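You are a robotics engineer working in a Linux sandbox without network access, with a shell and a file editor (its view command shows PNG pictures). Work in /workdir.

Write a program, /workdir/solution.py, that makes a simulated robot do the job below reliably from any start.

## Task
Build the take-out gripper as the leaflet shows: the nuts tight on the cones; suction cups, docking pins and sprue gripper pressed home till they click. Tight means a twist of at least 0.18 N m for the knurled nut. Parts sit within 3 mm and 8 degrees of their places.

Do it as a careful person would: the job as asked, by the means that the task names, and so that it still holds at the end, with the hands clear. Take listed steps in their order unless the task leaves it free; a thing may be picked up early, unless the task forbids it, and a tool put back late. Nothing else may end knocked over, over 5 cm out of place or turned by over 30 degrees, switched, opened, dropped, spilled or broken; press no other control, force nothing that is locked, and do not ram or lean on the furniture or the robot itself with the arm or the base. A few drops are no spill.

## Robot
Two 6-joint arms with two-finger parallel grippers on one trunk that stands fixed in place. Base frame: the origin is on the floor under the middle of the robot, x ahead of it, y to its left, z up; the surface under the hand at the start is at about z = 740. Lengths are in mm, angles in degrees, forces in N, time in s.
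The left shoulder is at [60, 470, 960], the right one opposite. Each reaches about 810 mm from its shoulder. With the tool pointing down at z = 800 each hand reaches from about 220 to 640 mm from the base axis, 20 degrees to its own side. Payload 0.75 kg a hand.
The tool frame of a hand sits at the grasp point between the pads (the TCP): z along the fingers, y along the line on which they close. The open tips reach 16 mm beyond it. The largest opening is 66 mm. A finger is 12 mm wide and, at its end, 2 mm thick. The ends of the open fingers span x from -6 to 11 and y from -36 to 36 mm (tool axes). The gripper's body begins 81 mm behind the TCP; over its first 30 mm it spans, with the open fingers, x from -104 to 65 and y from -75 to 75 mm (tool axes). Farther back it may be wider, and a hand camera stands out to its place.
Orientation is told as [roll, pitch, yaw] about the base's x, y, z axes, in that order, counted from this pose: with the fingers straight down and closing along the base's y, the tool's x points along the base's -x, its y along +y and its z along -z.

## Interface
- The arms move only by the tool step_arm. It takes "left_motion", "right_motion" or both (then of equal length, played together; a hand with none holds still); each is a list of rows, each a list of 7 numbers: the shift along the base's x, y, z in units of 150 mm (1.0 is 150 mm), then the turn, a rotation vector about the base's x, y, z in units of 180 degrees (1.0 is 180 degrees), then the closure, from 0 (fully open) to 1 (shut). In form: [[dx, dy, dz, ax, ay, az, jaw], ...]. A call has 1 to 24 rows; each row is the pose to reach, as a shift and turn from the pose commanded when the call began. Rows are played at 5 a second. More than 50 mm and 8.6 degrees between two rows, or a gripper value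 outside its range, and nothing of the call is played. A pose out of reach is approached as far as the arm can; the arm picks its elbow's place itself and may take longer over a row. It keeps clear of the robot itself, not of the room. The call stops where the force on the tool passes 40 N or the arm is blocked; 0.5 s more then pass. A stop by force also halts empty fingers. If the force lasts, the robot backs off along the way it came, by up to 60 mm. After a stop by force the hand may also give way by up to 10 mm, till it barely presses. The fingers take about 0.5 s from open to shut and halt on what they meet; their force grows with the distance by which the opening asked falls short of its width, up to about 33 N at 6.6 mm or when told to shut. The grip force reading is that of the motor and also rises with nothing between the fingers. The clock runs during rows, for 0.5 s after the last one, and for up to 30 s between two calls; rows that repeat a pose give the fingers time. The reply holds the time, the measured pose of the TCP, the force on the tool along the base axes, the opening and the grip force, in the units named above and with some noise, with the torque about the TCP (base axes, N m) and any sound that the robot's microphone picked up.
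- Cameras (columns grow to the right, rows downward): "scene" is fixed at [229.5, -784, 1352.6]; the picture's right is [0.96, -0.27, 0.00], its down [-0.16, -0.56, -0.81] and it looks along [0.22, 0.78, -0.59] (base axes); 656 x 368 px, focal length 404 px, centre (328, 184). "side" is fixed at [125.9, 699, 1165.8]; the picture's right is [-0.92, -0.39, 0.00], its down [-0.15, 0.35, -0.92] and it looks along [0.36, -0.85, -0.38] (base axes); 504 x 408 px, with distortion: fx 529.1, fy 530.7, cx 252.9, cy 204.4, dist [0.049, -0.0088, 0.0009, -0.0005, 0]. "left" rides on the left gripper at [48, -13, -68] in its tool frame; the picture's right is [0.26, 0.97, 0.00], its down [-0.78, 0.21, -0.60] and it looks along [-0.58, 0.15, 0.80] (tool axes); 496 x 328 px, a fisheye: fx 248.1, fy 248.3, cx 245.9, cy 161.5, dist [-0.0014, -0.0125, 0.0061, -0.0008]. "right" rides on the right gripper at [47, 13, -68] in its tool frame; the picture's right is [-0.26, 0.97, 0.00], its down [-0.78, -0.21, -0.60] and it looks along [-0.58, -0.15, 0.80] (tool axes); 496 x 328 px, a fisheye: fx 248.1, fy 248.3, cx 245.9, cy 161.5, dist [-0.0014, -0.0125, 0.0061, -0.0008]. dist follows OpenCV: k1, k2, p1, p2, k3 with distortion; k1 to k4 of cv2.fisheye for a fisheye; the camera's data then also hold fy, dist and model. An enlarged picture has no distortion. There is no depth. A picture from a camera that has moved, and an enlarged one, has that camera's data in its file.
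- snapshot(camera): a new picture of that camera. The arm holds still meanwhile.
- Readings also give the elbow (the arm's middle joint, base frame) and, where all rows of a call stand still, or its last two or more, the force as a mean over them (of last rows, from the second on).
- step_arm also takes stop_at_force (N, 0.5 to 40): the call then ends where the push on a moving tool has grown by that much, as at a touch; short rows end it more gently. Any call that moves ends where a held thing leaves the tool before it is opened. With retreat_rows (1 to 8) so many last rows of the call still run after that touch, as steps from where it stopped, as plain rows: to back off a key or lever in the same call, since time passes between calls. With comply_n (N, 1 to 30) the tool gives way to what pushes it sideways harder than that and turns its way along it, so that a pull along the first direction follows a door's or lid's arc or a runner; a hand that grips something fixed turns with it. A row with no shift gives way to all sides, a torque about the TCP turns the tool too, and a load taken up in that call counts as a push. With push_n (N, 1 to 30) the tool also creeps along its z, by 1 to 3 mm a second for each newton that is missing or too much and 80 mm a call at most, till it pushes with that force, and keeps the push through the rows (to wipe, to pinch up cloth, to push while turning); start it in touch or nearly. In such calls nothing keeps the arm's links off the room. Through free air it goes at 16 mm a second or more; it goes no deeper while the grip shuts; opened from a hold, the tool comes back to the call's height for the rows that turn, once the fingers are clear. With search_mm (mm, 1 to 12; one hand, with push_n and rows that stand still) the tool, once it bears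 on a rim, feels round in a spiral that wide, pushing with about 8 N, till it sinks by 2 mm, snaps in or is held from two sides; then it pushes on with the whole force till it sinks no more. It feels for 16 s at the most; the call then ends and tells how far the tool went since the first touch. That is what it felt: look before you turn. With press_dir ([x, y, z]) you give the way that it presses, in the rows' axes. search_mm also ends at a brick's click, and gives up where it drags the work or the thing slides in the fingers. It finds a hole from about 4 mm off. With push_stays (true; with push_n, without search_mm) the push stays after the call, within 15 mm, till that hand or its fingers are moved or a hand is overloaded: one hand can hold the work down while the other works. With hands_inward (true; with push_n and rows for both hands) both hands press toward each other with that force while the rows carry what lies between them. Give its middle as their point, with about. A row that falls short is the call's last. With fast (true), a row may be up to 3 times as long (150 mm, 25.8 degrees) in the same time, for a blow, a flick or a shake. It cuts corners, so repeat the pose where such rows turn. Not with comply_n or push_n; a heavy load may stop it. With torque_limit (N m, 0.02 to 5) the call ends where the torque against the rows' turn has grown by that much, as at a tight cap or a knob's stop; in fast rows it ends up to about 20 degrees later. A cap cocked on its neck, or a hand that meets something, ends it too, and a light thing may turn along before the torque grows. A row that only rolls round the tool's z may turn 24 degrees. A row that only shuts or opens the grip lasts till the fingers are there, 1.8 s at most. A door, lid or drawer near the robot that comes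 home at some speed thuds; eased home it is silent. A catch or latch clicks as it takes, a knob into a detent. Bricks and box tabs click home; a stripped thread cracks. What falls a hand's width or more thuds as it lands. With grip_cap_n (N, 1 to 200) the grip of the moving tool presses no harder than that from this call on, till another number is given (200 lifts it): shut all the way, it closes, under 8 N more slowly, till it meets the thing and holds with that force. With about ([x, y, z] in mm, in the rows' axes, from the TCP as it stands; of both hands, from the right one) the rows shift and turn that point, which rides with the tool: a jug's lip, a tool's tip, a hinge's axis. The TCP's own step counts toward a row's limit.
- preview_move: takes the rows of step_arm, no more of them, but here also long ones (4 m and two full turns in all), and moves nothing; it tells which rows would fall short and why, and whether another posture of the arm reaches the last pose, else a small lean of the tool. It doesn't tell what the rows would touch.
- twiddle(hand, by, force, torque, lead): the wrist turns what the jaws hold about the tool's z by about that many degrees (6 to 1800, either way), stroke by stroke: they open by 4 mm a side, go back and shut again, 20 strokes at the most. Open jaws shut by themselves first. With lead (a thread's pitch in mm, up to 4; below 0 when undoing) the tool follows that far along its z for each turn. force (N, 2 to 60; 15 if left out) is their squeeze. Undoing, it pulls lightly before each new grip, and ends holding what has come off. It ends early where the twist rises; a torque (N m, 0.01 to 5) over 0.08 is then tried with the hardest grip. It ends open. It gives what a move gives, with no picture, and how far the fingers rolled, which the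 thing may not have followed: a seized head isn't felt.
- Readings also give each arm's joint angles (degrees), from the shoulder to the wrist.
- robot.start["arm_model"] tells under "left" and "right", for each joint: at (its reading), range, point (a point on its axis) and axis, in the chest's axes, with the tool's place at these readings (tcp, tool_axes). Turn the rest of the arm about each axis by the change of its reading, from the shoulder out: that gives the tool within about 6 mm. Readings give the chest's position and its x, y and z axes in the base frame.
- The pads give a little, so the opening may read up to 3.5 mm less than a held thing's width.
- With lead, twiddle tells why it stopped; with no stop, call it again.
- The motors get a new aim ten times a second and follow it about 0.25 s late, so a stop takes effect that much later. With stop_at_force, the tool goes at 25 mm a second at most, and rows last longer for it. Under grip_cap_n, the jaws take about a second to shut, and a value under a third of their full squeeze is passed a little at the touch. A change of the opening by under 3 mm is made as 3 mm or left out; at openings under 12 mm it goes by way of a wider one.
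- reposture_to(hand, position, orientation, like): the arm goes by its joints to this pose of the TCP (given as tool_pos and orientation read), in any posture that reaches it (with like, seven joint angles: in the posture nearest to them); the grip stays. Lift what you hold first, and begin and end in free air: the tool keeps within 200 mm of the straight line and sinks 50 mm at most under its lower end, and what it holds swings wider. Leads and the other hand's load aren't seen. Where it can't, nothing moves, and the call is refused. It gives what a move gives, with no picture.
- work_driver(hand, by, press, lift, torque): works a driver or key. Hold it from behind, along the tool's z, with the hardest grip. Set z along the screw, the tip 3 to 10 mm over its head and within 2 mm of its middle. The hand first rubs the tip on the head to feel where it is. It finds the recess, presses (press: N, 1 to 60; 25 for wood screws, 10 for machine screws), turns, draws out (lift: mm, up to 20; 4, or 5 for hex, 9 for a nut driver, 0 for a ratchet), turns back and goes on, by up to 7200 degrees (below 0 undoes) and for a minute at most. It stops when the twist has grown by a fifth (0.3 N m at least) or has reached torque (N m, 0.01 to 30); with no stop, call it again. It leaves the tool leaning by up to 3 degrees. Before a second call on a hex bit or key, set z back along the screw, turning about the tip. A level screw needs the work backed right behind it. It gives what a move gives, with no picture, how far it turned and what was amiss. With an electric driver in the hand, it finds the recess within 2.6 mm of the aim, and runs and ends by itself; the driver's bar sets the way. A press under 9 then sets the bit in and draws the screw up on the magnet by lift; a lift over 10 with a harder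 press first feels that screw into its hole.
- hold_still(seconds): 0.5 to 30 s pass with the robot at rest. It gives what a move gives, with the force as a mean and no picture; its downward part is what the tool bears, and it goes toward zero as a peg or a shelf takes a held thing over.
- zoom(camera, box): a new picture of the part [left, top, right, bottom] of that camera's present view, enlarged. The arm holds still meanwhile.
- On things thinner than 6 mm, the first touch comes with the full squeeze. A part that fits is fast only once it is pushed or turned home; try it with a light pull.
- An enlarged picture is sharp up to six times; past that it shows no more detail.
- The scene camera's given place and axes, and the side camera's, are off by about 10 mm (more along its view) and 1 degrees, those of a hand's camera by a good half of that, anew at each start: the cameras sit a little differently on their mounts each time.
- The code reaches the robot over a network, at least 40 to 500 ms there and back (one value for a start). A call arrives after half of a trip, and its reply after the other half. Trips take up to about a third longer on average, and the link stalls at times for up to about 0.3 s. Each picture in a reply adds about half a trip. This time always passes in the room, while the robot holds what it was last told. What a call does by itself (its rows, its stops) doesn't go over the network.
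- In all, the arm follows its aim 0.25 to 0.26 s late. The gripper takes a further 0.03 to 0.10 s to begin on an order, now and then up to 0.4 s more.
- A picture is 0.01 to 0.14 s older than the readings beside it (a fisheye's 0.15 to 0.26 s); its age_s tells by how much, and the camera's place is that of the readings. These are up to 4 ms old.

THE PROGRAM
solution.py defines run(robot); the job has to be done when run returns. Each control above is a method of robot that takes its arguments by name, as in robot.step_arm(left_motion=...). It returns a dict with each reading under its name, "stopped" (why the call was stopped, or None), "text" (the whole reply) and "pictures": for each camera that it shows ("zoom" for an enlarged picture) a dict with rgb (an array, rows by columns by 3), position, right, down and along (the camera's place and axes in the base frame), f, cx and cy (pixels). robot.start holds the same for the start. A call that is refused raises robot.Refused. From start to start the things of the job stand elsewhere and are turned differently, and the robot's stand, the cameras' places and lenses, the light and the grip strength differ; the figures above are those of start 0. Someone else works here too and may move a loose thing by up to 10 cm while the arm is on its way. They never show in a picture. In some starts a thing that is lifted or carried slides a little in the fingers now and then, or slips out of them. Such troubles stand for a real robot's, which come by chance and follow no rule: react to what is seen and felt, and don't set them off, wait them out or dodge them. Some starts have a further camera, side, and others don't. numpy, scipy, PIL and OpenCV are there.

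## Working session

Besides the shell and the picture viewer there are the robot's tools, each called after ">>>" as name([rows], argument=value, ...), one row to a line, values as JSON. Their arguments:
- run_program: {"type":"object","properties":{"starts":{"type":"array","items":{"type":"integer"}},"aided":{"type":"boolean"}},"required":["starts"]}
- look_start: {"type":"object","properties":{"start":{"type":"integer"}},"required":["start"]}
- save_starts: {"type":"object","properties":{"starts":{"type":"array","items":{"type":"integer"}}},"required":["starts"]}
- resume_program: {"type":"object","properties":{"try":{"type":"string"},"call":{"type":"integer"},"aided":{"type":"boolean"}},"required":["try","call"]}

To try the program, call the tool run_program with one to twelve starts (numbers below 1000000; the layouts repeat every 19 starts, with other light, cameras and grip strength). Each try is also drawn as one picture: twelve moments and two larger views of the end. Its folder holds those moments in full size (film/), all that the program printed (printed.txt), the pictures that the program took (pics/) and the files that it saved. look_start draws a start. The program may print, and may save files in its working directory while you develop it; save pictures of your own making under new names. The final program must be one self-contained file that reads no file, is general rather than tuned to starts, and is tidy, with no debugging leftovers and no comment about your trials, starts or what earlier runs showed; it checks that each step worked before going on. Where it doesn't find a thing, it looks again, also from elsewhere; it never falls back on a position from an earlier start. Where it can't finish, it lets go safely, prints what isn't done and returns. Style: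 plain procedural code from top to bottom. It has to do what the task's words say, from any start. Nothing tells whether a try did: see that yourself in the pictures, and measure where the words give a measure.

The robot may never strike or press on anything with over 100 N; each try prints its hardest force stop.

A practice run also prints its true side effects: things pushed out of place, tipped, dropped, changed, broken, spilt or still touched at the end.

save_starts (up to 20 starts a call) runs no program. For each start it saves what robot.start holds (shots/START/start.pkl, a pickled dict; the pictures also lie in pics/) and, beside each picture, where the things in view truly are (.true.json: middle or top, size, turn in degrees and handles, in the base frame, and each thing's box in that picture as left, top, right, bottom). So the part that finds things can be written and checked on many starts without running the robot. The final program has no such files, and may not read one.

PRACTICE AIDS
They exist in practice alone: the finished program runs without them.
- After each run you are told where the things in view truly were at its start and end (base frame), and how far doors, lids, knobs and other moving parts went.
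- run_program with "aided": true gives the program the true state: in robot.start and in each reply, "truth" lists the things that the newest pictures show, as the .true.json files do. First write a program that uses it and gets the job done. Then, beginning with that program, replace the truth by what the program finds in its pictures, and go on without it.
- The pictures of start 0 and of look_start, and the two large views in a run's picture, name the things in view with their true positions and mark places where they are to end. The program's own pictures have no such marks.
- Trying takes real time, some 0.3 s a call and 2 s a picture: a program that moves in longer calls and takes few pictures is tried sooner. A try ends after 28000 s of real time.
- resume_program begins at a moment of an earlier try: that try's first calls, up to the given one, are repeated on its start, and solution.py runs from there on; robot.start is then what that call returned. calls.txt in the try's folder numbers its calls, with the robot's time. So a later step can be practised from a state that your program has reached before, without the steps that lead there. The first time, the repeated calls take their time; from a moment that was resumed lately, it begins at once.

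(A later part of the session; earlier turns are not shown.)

```bash
cd /workdir; wc -l src/*.py; cat build.py; cat ed2.py; cat sh.sh; cat src/a.py
```

```text
   387 src/a.py
   271 src/b.py
   360 src/b2.py
   179 src/c.py
   346 src/d.py
    74 src/dev.py
   535 src/e.py
   139 src/f.py
    20 src/x1.py
    35 src/x2.py
    34 src/x3.py
    13 src/x4.py
    84 src/xlib.py
  2477 total
import sys,zlib,base64,re
parts=[a for a in sys.argv[1:] if not a.endswith('.pkl')]
s=''.join(open(f'/workdir/src/{p}.py').read() for p in parts)
drop='#F' if 'dev' in parts else '#D'
s=''.join(re.sub(r'  #F$','',l) for l in s.splitlines(True) if not l.rstrip().endswith(drop))
for a in sys.argv[1:]:
    if a.endswith('.pkl'): s+='\nBLOB=%r\n'%base64.b64encode(zlib.compress(open(a,'rb').read()))
open('/workdir/solution.py','w').write(s)
from sub import sub
def edit(f):
    global s,F
    F=f; s=open(f'src/{f}.py').read()
def between(a,b,new):
    global s
    i=s.index(a); j=s.index(b,i) if b else len(s); s=s[:i]+new+s[j:]
def rep(a,b):
    global s
    assert s.count(a)==1,(a,s.count(a)); s=s.replace(a,b)
def save(): open(f'src/{F}.py','w').write(s)
if __name__=='__main__':
  edit('a')
  rep('arm.command, arm.push, arm.way = arm.q.copy(), 0.0, np.zeros(6)','arm.command, arm.push = arm.q.copy(), 0.0')
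  rep('arm.push, arm.way = push, np.where(way, way, arm.way)','arm.push = push')
  rep('grip=None, way=np.zeros(6), ','grip=None, ')
  between('def nudge(','def order_opening','''def levers(hand, point):
    """How a point of the tool moves with each joint."""
    q = W.arm[hand].q
    p, R, axes, pivots = chain(hand, q + joint_errors(hand, q))
    return np.cross(axes, p + R @ point - pivots).T


def fine_step(hand, point, shift):
    """Turns of shoulder and wrist that shift a point of the tool; friction holds the other joints still."""
    J = levers(hand, point) * (0, 1, 0, 1, 1, 0)
    return np.linalg.solve(J.T @ J + 100 * np.eye(6), J.T @ shift)


def aim(hand, point, goal, tolerance):
    """Set the wrist so that the shoulder alone will lower a point of the tool onto a goal.

    The wrist sticks and jumps in small moves, so each correction is made with the same run-up.
    """
    arm = W.arm[hand]
    for attempt in range(6):
        J, step = levers(hand, point), fine_step(hand, point, goal - tool_point(hand, point)) * WRIST
        log('      aim %.1f' % norm(J[:2] @ step), goal - tool_point(hand, point))  #D
        if norm(J[:2] @ step) < tolerance * (1 + attempt / 5):
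            return
        if attempt == 0:
            run_up = rad(1.0) * WRIST * np.where(J[2] < 0, -1, 1)
        command = step + (arm.command if attempt else np.where(WRIST, arm.q + arm.friction[:, 0], arm.command))
        play_commands(hand, [command + run_up] * 2 + [command], 1)


def nudge(hand, point, shift, push=0.0):
    """Shift a point of the tool a little, and add to its downward push; the shoulder never turns back."""
    arm, step = W.arm[hand], fine_step(hand, point, shift)
    step[1] = max(step[1], 0.0)
    play_commands(hand, [arm.command + step + push * give_under_push(hand, arm.q)], 2 if push else 1)


def creep(hand, point, goal, stride=4.0, force=5.0):
    """Lower a point of the tool to a goal step by step; False if something holds it up with about this force."""
    behind = 0.0
    for _ in range(25):
        miss = goal - tool_point(hand, point)
        if miss[2] > -0.7:
            break
        drop = min(-miss[2] + 0.3, stride)
        nudge(hand, point, np.r_[0.7 * miss[:2], -drop])
        sunk = goal[2] - miss[2] - tool_point(hand, point)[2]
        log('      creep', miss, '%.1f' % sunk, np.degrees(W.arm[hand].command - W.arm[hand].q) * 10)  #D
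        behind = 0.0 if sunk > 0.6 * drop else behind + drop - sunk
        if behind * 1000 * STIFFNESS[1] / levers(hand, point)[2, 1] ** 2 > force:
            return False
    return True


def relax(hand):
    """Command the joints to where they are, so that the tool presses on nothing."""
    arm = W.arm[hand]
    arm.push = 0.0
    play_commands(hand, [arm.q + arm.friction[:, 0]], 1)


''')
  rep('FULL_OPENING = 66.0\n','WRIST = np.array([0, 0, 0, 1, 1, 0])      # the joints that swing the tool\nFULL_OPENING = 66.0\n')
  save()
  edit('e')
  between('def close_in(','def come_down','''def close_in(hand, p, R, point, start=8.0):
    """Bring a point of the tool down to where a pose has it, the last stretch slowly; tells whether it got there."""
    glide(hand, p + start * UP, R, step=6)
    if norm((tool_point(hand, point) - p - R @ point)[:2]) > 3:
        glide(hand, p + (start + 5) * UP, R)
        glide(hand, p + start * UP, R, step=2)
    return creep(hand, point, p + R @ point)


''')
  rep('close_in(hand, p, R, FINGERTIP, 1.0)','close_in(hand, p, R, FINGERTIP, 12.0)')
  rep('''    close_in(hand, plan.p + 6 * UP, plan.R, plan.corner, 0.7, 6.0)
''','''    bore = plan.p + plan.R @ plan.corner
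    close_in(hand, plan.p + 8 * UP, plan.R, plan.corner, 6.0)
    aim(hand, plan.corner, bore + 2 * UP, 0.7)
''')
  rep('creep(hand, plan.corner, plan.p + plan.R @ plan.corner, patience=3.0)','''nudge(hand, plan.corner, bore + 2 * UP - tool_point(hand, plan.corner))
    creep(hand, plan.corner, bore, force=2.5)''')
  between('def press_home(','def let_go(','''def press_home(hand, point, floor, hardest):
    """Push straight down, harder and harder, till there is a click or a point of the tool has sunk to a floor point."""
    before = tool_point(hand, point)
    for _ in range(0, hardest, 4):
        here = tool_point(hand, point)
        if W.clicked or here[2] < floor[2]:
            break
        nudge(hand, point, np.r_[0.5 * (floor - here)[:2], min(here[2] - before[2], 0.0)], push=4.0)
        before = here
        say(f'push {_ + 4} {tool_point(hand, point)[2] - W.plate[2]:.1f} {(floor - tool_point(hand, point))[:2]}', hand)  #D
    relax(hand)


def lead_in(hand, place, mouth):
    """Lower the held part onto its stud or into its hole; tells whether it has entered."""
    kind, foot = place.kind, W.arm[hand].grip.foot
    depth = min(ENTRY[kind] - place.point[2] + 1, 8 if kind in ("cone", "nut") else 14)
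    W.clicked = False
    aim(hand, foot, mouth - 0.5 * UP, 0.6 if kind in ("cone", "nut") else 0.3)
    nudge(hand, foot, mouth - UP - tool_point(hand, foot))
    log('   aimed', tool_point(hand, foot) - mouth, np.degrees(turn_vector(W.arm[hand].held.R @ about_z(-np.arctan2(W.arm[hand].held.R[1, 0], W.arm[hand].held.R[0, 0])))))  #D
    creep(hand, foot, mouth - depth * UP, stride=3.0)
    log(f'   entering {foot_height(hand):.1f} err', tool_point(hand, foot) - mouth, W.reply[hand + '_contact_force'])  #D
    if foot_height(hand) > ENTRY[kind] - 3.5:
        nudge(hand, foot, 0 * UP, push=3.0)
        log(f'   nudge {foot_height(hand):.1f} err', tool_point(hand, foot) - mouth, W.reply[hand + '_contact_force'])  #D
    return W.clicked or foot_height(hand) < ENTRY[kind] - 3.5


def lead_home(hand, place, pose_at):
    """Take a part that has entered all the way down; tells whether it can be let go there."""
    kind, foot = place.kind, W.arm[hand].grip.foot
    if kind in ("cone", "nut"):
        end = THREAD_START if kind == "nut" else HOME[kind]
        glide(hand, *pose_at(end + 8), step=5, free=False)
        glide(hand, *pose_at(end - 1), step=3, free=False, rest=1)
        if foot_height(hand) > end + 1.5:
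            nudge(hand, foot, 0 * UP, push=5.0)
        relax(hand)
        say(f'lowered {foot_height(hand):.1f}', hand, pose_at(end)[0])  #D
        return foot_height(hand) < end + 4
    p, R = pose_at(HOME[kind] - 3)
    press_home(hand, foot, p + R @ foot, 20 * place.final)
    return W.clicked or not place.final or (kind != "sprue" and foot_height(hand) < HOME[kind] + 5)


def press_on_top(part):
    """Push a part that sits in its place home with the shut fingertips."""
    hand, R = part.left_by
    top = place_pose(part.place)[0] + BULK[part.kind][1] * UP
    edge = FINGERTIP - (5.5 * np.clip(R[2, 0] / 0.2, -1, 1), 0, 0)
    p, W.clicked = top - R @ edge, False
    use(hand)
    order_opening(hand, 0)
    travel(hand, *lifted(hand, p, R, 30))
    close_in(hand, p + 12 * UP, R, edge, 5.0)
    aim(hand, edge, top + 3 * UP, 0.7)
    creep(hand, edge, top - 10 * UP)
    press_home(hand, edge, top - 12 * UP, 24)
    rise(hand, 30)
    part.setbacks += 1
    height = None if W.clicked else height_in_place(look(hand), part)
    part.tight = W.clicked or (part.setbacks > 2 and height is not None and height < HOME[part.kind] + 1)
    if not part.tight:
        raise Trouble(f"a {part.kind} would not click home")


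''')
  rep('''    part.place = place if place.final else None
    set_opening(hand, OPENING[part.kind])
    p, R = true_pose(hand)
''','''    set_opening(hand, OPENING[part.kind])
    p, R = true_pose(hand)
    if place.final:
        part.place, part.left_by, part.setbacks = place, (hand, R), 0
        part.tight = part.kind == "cone" or (part.kind != "nut" and W.clicked)
''')
  rep('''    close_in(hand, *pose_at(place.point[2] + 4), foot, 2.0, 6.0)
    creep(hand, foot, np.r_[0, 0, TABLE_Z - 2], stride=1.5, patience=2.5)
''','''    close_in(hand, *pose_at(place.point[2] + 3), foot)
    creep(hand, foot, np.r_[tool_point(hand, foot)[:2], TABLE_Z - 2], stride=1.5, force=2.5)
''')
  between('''        close_in(hand, *pose_at(entry + 2)''','''        shot(arm.held''','''        close_in(hand, *pose_at(entry + 5), arm.grip.foot, 7.0)
        p, R = pose_at(entry)
        if lead_in(hand, place, p + R @ arm.grip.foot) and lead_home(hand, place, pose_at):
            return let_go(hand, place)
''')
  save()
  edit('f')
  between('def slack_nuts','def run(','''def slack_parts(kind):
    return [part for part in W.parts if part.kind == kind and part.place and not part.tight]


def work_on(kind):
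    if not slack_parts(kind):
        advance(kind)
    elif kind == "nut":
        tighten(slack_parts(kind)[0])
    else:
        press_on_top(slack_parts(kind)[0])


def assemble():
    if 'BLOB' not in globals():  #D
        survey()  #D
    checkpoint('survey')  #D
    for kind in ("cone", "nut", "sprue", "cup", "pin"):
        if ONLY and kind not in ONLY: continue  #D
        persist(lambda: work_on(kind), lambda: not open_places(kind) and not slack_parts(kind), 10)
        checkpoint(kind)  #D


''')
  rep('''        if part.place:
            height_in_place(look(plan.hand), part)
    part.setbacks -= 1
''','''        if part.place:
            height_in_place(look(plan.hand), part)
    part.setbacks = max(part.setbacks - 1, 0)
''')
  save()
show () 
{ 
    awk -v a=$2 -v b=$3 '$1>=a && $1<=b' runs/$1/log.txt | grep -v -E "${4:-zzzz}" | sed -E 's/ +/ /g; s/\(([-0-9.]+)\)/\1/g' | cut -c1-${W:-175}
}
"""Builds the take-out gripper: cones, knurled nuts, sprue gripper, suction cups, docking pins.

Lengths are in mm and angles in radians.  Poses are true poses in the base frame: the arms'
readings are corrected by a model that is fitted to pictures of the base plate as the work goes on.
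"""
from types import SimpleNamespace

import cv2
import numpy as np
from scipy.optimize import linear_sum_assignment
from scipy.spatial.transform import Rotation

rad = np.radians
UP = np.array([0.0, 0.0, 1.0])
HANDS = ("left", "right")

# The arms.
SHOULDER = {"left": np.array([60.0, 470.0, 960.0]), "right": np.array([60.0, -470.0, 960.0])}
UPPER_ARM, FOREARM, HAND_LENGTH, ELBOW_BEND = 305.94, 300.0, 199.7, np.arctan2(60, 300)
REACH, UTMOST_REACH = 593.0, 599.0
JOINT_LOW = rad([-170, -95, 15, -150, 12, -168])
JOINT_HIGH = rad([170, 70, 170, 150, 118, 168])
PLAY = rad([0.25, 0.70, 0.48, 0.25, 0.22, 0.35])      # how far friction lets each joint trail its command
DEAD_BAND = rad([0.025, 0.025, 0.03, 0.08, 0.06, 0.15])
STIFFNESS = np.array([90.0, 260.0, 230.0, 25.0, 80.0, 10.0])      # N m per radian
WRIST = np.array([0, 0, 0, 1, 1, 0])      # the joints that swing the tool
FULL_OPENING = 66.0

# Spread of the error model: joint offsets, sag, camera mount (shift, turn), shoulder shift.
ARM_SPREAD = np.r_[[rad(2.5)] * 6, [rad(0.1)] * 2, [6.0] * 3, [rad(0.7)] * 3, [3.0] * 3]

W = SimpleNamespace()       # all that is known about the robot and the work


class Trouble(Exception):
    """A step did not work."""


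# ---------------------------------------------------------------- geometry

def unit(v):
    return v / np.maximum(np.linalg.norm(v, axis=-1, keepdims=True), 1e-9)


def norm(v):
    return float(np.linalg.norm(v))


def turn(vector):
    return cv2.Rodrigues(np.asarray(vector, float))[0]


def turn_vector(R):
    return Rotation.from_matrix(R).as_rotvec()


def about_z(a):
    c, s = np.cos(a), np.sin(a)
    return np.array([[c, -s, 0], [s, c, 0], [0, 0, 1.0]])


def about_y(a):
    c, s = np.cos(a), np.sin(a)
    return np.array([[c, 0, s], [0, 1.0, 0], [-s, 0, c]])


def wrap(a, period=2 * np.pi):
    return (a + period / 2) % period - period / 2


def bearing(hand, p):
    """Compass direction of a point as seen from a shoulder."""
    return np.arctan2(p[1] - SHOULDER[hand][1], p[0] - SHOULDER[hand][0])


def attitude(heading, tilt, flip=0):
    """Tool axes with the fingers leaning by tilt toward heading and closing along a level line."""
    return about_z(heading) @ about_y(np.pi - tilt) @ about_z(np.pi * flip)


# ---------------------------------------------------------------- kinematics

def chain(hand, q):
    """Tool pose, and the axis and a point of every joint."""
    R1 = about_z(q[0])
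    R3 = R1 @ about_y(q[1] + q[2])
    R4 = R3 @ about_z(q[3])
    R = R4 @ about_y(q[4]) @ about_z(q[5])
    shoulder = SHOULDER[hand]
    elbow = shoulder + UPPER_ARM * (R1 @ about_y(q[1] + ELBOW_BEND))[:, 2]
    wrist = elbow + FOREARM * R3[:, 2]
    axes = np.array([UP, R1[:, 1], R1[:, 1], R3[:, 2], R4[:, 1], R[:, 2]])
    return wrist + HAND_LENGTH * R[:, 2], R, axes, np.array([shoulder, shoulder, elbow, wrist, wrist, wrist])


def forward(hand, q):
    return chain(hand, q)[:2]


def stretch(hand, p, R):
    """The distance from shoulder to wrist.  This and what follows take single poses or stacks of them."""
    return np.linalg.norm(p - HAND_LENGTH * R[..., 2] - SHOULDER[hand], axis=-1)


def inverse(hand, p, R):
    x, y, z = (p - HAND_LENGTH * R[..., 2] - SHOULDER[hand]).T
    d = np.minimum(stretch(hand, p, R), UPPER_ARM + FOREARM - 1e-3)
    heading, slope = np.arctan2(y, x), np.arctan2(np.hypot(x, y), z)
    spare = UPPER_ARM ** 2 - FOREARM ** 2
    upper = slope - np.arccos(np.clip((d * d + spare) / (2 * UPPER_ARM * d), -1, 1))
    lower = slope + np.arccos(np.clip((d * d - spare) / (2 * FOREARM * d), -1, 1))
    c, s, cl, sl = np.cos(heading), np.sin(heading), np.cos(lower), np.sin(lower)
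    M = np.einsum("ij...,...jk->ik...", [[c * cl, s * cl, -sl], [-s, c, 0 * c], [c * sl, s * sl, cl]], R)
    return np.array([heading, upper - ELBOW_BEND, lower - upper + ELBOW_BEND, np.arctan2(M[1, 2], M[0, 2]),
                     np.arccos(np.clip(M[2, 2], -1, 1)), np.arctan2(M[2, 1], -M[2, 0])]).T


def weight_torques(q):
    """Rough torque of the arm's own weight on shoulder and elbow, N m."""
    q = q.T
    upper, lower = q[1] + ELBOW_BEND, q[1] + q[2]
    hand = np.sin(lower) * np.cos(q[4]) + np.cos(lower) * np.sin(q[4]) * np.cos(q[3])
    elbow = 4.3 * np.sin(lower) + 0.9 * hand
    return np.array([6.9 * np.sin(upper) + elbow, elbow]).T


def joint_errors(hand, q):
    model = W.arm[hand].model
    error = model[:6] + 0 * q
    error[..., 1:3] += model[6:8] * weight_torques(q)
    return error


def joints_for(hand, p, R):
    """The readings at which the tool truly has this pose."""
    q = inverse(hand, p - W.arm[hand].model[14:17], R)
    return q - joint_errors(hand, q)


def reachable(hand, p, R, reach=REACH):
    q = joints_for(hand, p, R)
    return (stretch(hand, p - W.arm[hand].model[14:17], R) < reach) & ((q > JOINT_LOW) & (q < JOINT_HIGH)).all(-1)


def true_pose(hand, q=None):
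    q = W.arm[hand].q if q is None else q
    p, R = forward(hand, q + joint_errors(hand, q))
    return p + W.arm[hand].model[14:17], R


def true_camera(hand, q):
    arm = W.arm[hand]
    p, R = true_pose(hand, q)
    return p + R @ (arm.mount_p + arm.model[8:11]), R @ turn(arm.model[11:14]) @ arm.mount_R


# ---------------------------------------------------------------- moving

def call(control, **arguments):
    try:
        return getattr(W.robot, control)(**arguments)
    except W.robot.Refused as refusal:
        raise Trouble(f"{control} was refused: {refusal}")


def read_pose(reply, hand):
    R = Rotation.from_euler("xyz", reply[hand + "_orientation"], degrees=True).as_matrix()
    return np.array(reply[hand + "_tool_pos"], float), R @ np.diag([-1.0, 1.0, -1.0])


def note_reply(reply):
    W.reply = reply
    for hand in HANDS:
        arm = W.arm[hand]
        arm.q = inverse(hand, *read_pose(reply, hand))
        arm.gap = reply[hand + "_finger_gap"]
        if arm.held:
            p, R = true_pose(hand)
            arm.held.foot, arm.held.R = p + R @ arm.grip.foot, R @ arm.grip.R
    W.clicked = W.clicked or any(line.startswith("heard") and "snap" in line for line in reply.get("text", "").split("\n"))


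def rows_along(hand, commands, fast):
    """Poses along a line of joint commands, close enough together to be rows."""
    poses = []
    for q0, q1 in zip(commands, commands[1:]):
        for n in range(1, 200):
            part = [forward(hand, q0 + (q1 - q0) * k / n) for k in range(n + 1)]
            if all(norm(a[0] - b[0]) < 46 and np.trace(a[1] @ b[1].T) > 1 + 2 * np.cos(rad(24 if fast else 8.3))
                   for a, b in zip(part, part[1:])):
                break
        poses += part[1:]
    return poses


def play_poses(hand, poses, origin, **options):
    arm = W.arm[hand]
    rows = [[float(x) for x in (*((p - origin[0]) / 150), *(turn_vector(R @ origin[1].T) / np.pi), arm.jaw)]
            for p, R in poses]
    note_reply(call("step_arm", **{hand + "_motion": rows}, **{name: value for name, value in options.items() if value}))
    return W.reply


def learn_friction(arm, before, way):
    """Each joint rests at its command less a bias and, against the way it came, its play; track both."""
    swept = np.abs(arm.q - before)
    arm.doubt[:, 0, 0] += (0.015 * swept[:3].sum() + rad(0.03)) ** 2
    arm.doubt[:, 1, 1] += rad(0.015) ** 2
    lag = arm.command - arm.q
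    for j in range(6):
        h = np.array([1.0, way[j]])
        surprise = lag[j] - h @ arm.friction[j]
        if way[j] and (swept[j] > rad(0.1) or surprise * way[j] > rad(0.15)):
            noise = rad(0.2 if swept[j] > rad(4) else 0.09) ** 2
            gain = arm.doubt[j] @ h / (h @ arm.doubt[j] @ h + noise)
            arm.friction[j] += gain * surprise
            arm.doubt[j] -= np.outer(gain, h @ arm.doubt[j])
    arm.friction[:, 1] = np.clip(arm.friction[:, 1], 0.4 * PLAY, 2 * PLAY)


def resync(arm):
    """After a stop the commanded pose is the measured one."""
    arm.command, arm.push = arm.q.copy(), 0.0
    arm.doubt[:, 0, 0] += rad(0.45) ** 2


def give_under_push(hand, q):
    """How far the joints give for each newton with which the tool pushes straight down."""
    p, _, axes, pivots = chain(hand, q)
    return -np.cross(axes, p - pivots)[:, 2] / 1000 / STIFFNESS


def play_commands(hand, commands, rest, **options):
    """Send the joints' commands along a line, and hold the last for so many rows more."""
    arm = W.arm[hand]
    poses = rows_along(hand, [arm.command] + commands, options.get("fast"))
    poses += poses[-1:] * rest
    origin = forward(hand, arm.command)
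    for first in range(0, len(poses), 24):
        reply = play_poses(hand, poses[first:first + 24], origin, **options)
        if reply["stopped"] or "out of reach" in reply["text"]:
            resync(arm)
            raise Trouble(f"the {hand} hand was stopped: {reply['stopped'] or 'out of reach'}")
        origin = poses[first:first + 24][-1]
    arm.command = commands[-1]


def drive(hand, path, rest=0, free=True, push=0.0, **options):
    """Take the joints' readings along a path, leading each joint by its friction and by a downward push."""
    arm = W.arm[hand]
    before, q, way, commands = arm.q, arm.q, np.zeros(6), []
    plain = arm.command - arm.push * give_under_push(hand, arm.q)
    for target, force in zip(path, np.linspace(arm.push, push, len(path) + 1)[1:]):
        moving = np.abs(target - q) > DEAD_BAND
        way, q = np.where(moving, np.sign(target - q), way), np.where(moving, target, q)
        plain = np.where(moving, q + arm.friction[:, 0] + way * arm.friction[:, 1], plain)
        commands.append(plain + force * give_under_push(hand, q))
    play_commands(hand, commands, rest, **options)
    arm.push = push
    DRIVES.append((W.robot.n, hand, before, np.array(commands), path[-1], arm.q, way, free, push, arm.friction.copy(), rest, bool(arm.held)))  #D
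    if free:
        learn_friction(arm, before, way)


def straight(hand, p, R, step=25.0):
    """Joint readings along the straight line from where the tool is to a pose."""
    p0, R0 = true_pose(hand)
    swing = turn_vector(R @ R0.T)
    n = int(max(norm(p - p0) / step, norm(swing) / rad(6))) + 1
    return [joints_for(hand, p0 + (p - p0) * k / n, turn(swing * k / n) @ R0) for k in range(1, n + 1)]


def glide(hand, p, R, step=25.0, **options):
    drive(hand, straight(hand, p, R, step), **options)


def settle(hand, p, R, tolerance=0.5, tries=4):
    """Correct the tool's pose till it is within the tolerance."""
    for _ in range(tries):
        here, axes = true_pose(hand)
        if norm(here - p) < tolerance and norm(turn_vector(axes @ R.T)) < rad(0.8):
            break
        drive(hand, [joints_for(hand, p, R)], rest=1)


def tool_point(hand, point):
    p, R = true_pose(hand)
    return p + R @ point


def levers(hand, point):
    """How a point of the tool moves with each joint."""
    q = W.arm[hand].q
    p, R, axes, pivots = chain(hand, q + joint_errors(hand, q))
    return np.cross(axes, p + R @ point - pivots).T


def fine_step(hand, point, shift):
    """Turns of shoulder and wrist that shift a point of the tool; friction holds the other joints still."""
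    J = levers(hand, point) * (0, 1, 0, 1, 1, 0)
    return np.linalg.solve(J.T @ J + 100 * np.eye(6), J.T @ shift)


def nudge(hand, point, shift, push=0.0):
    """Shift a point of the tool a little, and add to its downward push; the shoulder never turns back."""
    arm, step = W.arm[hand], fine_step(hand, point, shift)
    step[1] = max(step[1], 0.0)
    play_commands(hand, [arm.command + step + push * give_under_push(hand, arm.q)], 2 if push else 1)


def creep(hand, point, goal, stride=4.0, force=5.0):
    """Lower a point of the tool to a goal step by step; False if something holds it up with about this force."""
    behind = 0.0
    for _ in range(25):
        miss = goal - tool_point(hand, point)
        if miss[2] > -0.7:
            break
        drop = min(-miss[2] + 0.3, stride)
        nudge(hand, point, np.r_[0.7 * miss[:2], -drop])
        sunk = goal[2] - miss[2] - tool_point(hand, point)[2]
        log('      creep', miss, '%.1f' % sunk, np.degrees(W.arm[hand].command - W.arm[hand].q) * 10)  #D
        behind = 0.0 if sunk > 0.6 * drop else behind + drop - sunk
        if behind * 1000 * STIFFNESS[1] / levers(hand, point)[2, 1] ** 2 > force:
            return False
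    return True


def steer(hand, point, goal, tolerance):
    """Turn the wrist till a point of the tool is over a goal; it sticks and jumps, so this may take a few tries."""
    for _ in range(6):
        miss = goal - tool_point(hand, point)
        log('      steer', miss)  #D
        if norm(miss[:2]) < tolerance or miss[2] > -1.0:
            return
        nudge(hand, point, miss * (0.8, 0.8, 0))


def stir(hand, point, goal, radius, drop):
    """Swing a point of the tool once round a small circle about a goal while its command sinks."""
    miss = goal - tool_point(hand, point)
    centre = W.arm[hand].command + fine_step(hand, point, np.r_[0.7 * miss[:2], -drop])
    ring = [centre + WRIST * fine_step(hand, point, shift) for shift in circle(0 * UP, radius, 8)[0]]
    play_commands(hand, ring + ring[:1] + [centre], 1)


def relax(hand):
    """Command the joints to where they are, so that the tool presses on nothing."""
    arm = W.arm[hand]
    arm.push = 0.0
    play_commands(hand, [arm.q + arm.friction[:, 0]], 1)


def order_opening(hand, opening):
    """The fingers go to this opening during the next move."""
    W.arm[hand].jaw = float(np.clip(1 - opening / FULL_OPENING, 0, 1))


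def set_opening(hand, opening):
    order_opening(hand, opening)
    pose = forward(hand, W.arm[hand].command)
    if play_poses(hand, [pose] * 3, pose)["stopped"]:
        resync(W.arm[hand])


def take_over(hand):
    """Make the pose that the arm is commanded to hold equal to the one that it reports."""
    arm = W.arm[hand]
    p, R = forward(hand, arm.q)
    angles = Rotation.from_matrix(R @ np.diag([-1.0, 1.0, -1.0])).as_euler("xyz", degrees=True)
    arm.command = arm.q.copy()
    note_reply(call("reposture_to", hand=hand, position=p.tolist(), orientation=angles.tolist(),
                    like=W.reply[hand + "_joint angles"]))


def begin(robot):
    W.robot, W.arm, W.sightings, W.parts, W.places, W.clicked = robot, {}, [], [], list_places(), False
    W.last_seen, W.vain_searches, W.balks = {}, 0, []
    W.plate, W.leaflet = np.array([455.0, 0.0, PLATE_Z, 0.0]), np.array([800.0, 0.0, 0.0])
    for hand in HANDS:
        p, R = read_pose(robot.start, hand)
        picture = robot.start["pictures"][hand]
        W.arm[hand] = SimpleNamespace(model=np.zeros(len(ARM_SPREAD)), command=inverse(hand, p, R), push=0.0, jaw=0.0,
                                      held=None, grip=None, at_place=None, failures=0,
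                                      friction=np.column_stack([0 * PLAY, PLAY]),
                                      doubt=np.array([np.diag([rad(0.5), 0.25 * play]) ** 2 for play in PLAY]),
                                      mount_p=R.T @ (picture["position"] - p), mount_R=R.T @ picture_axes(picture))
    note_reply(robot.start)
```

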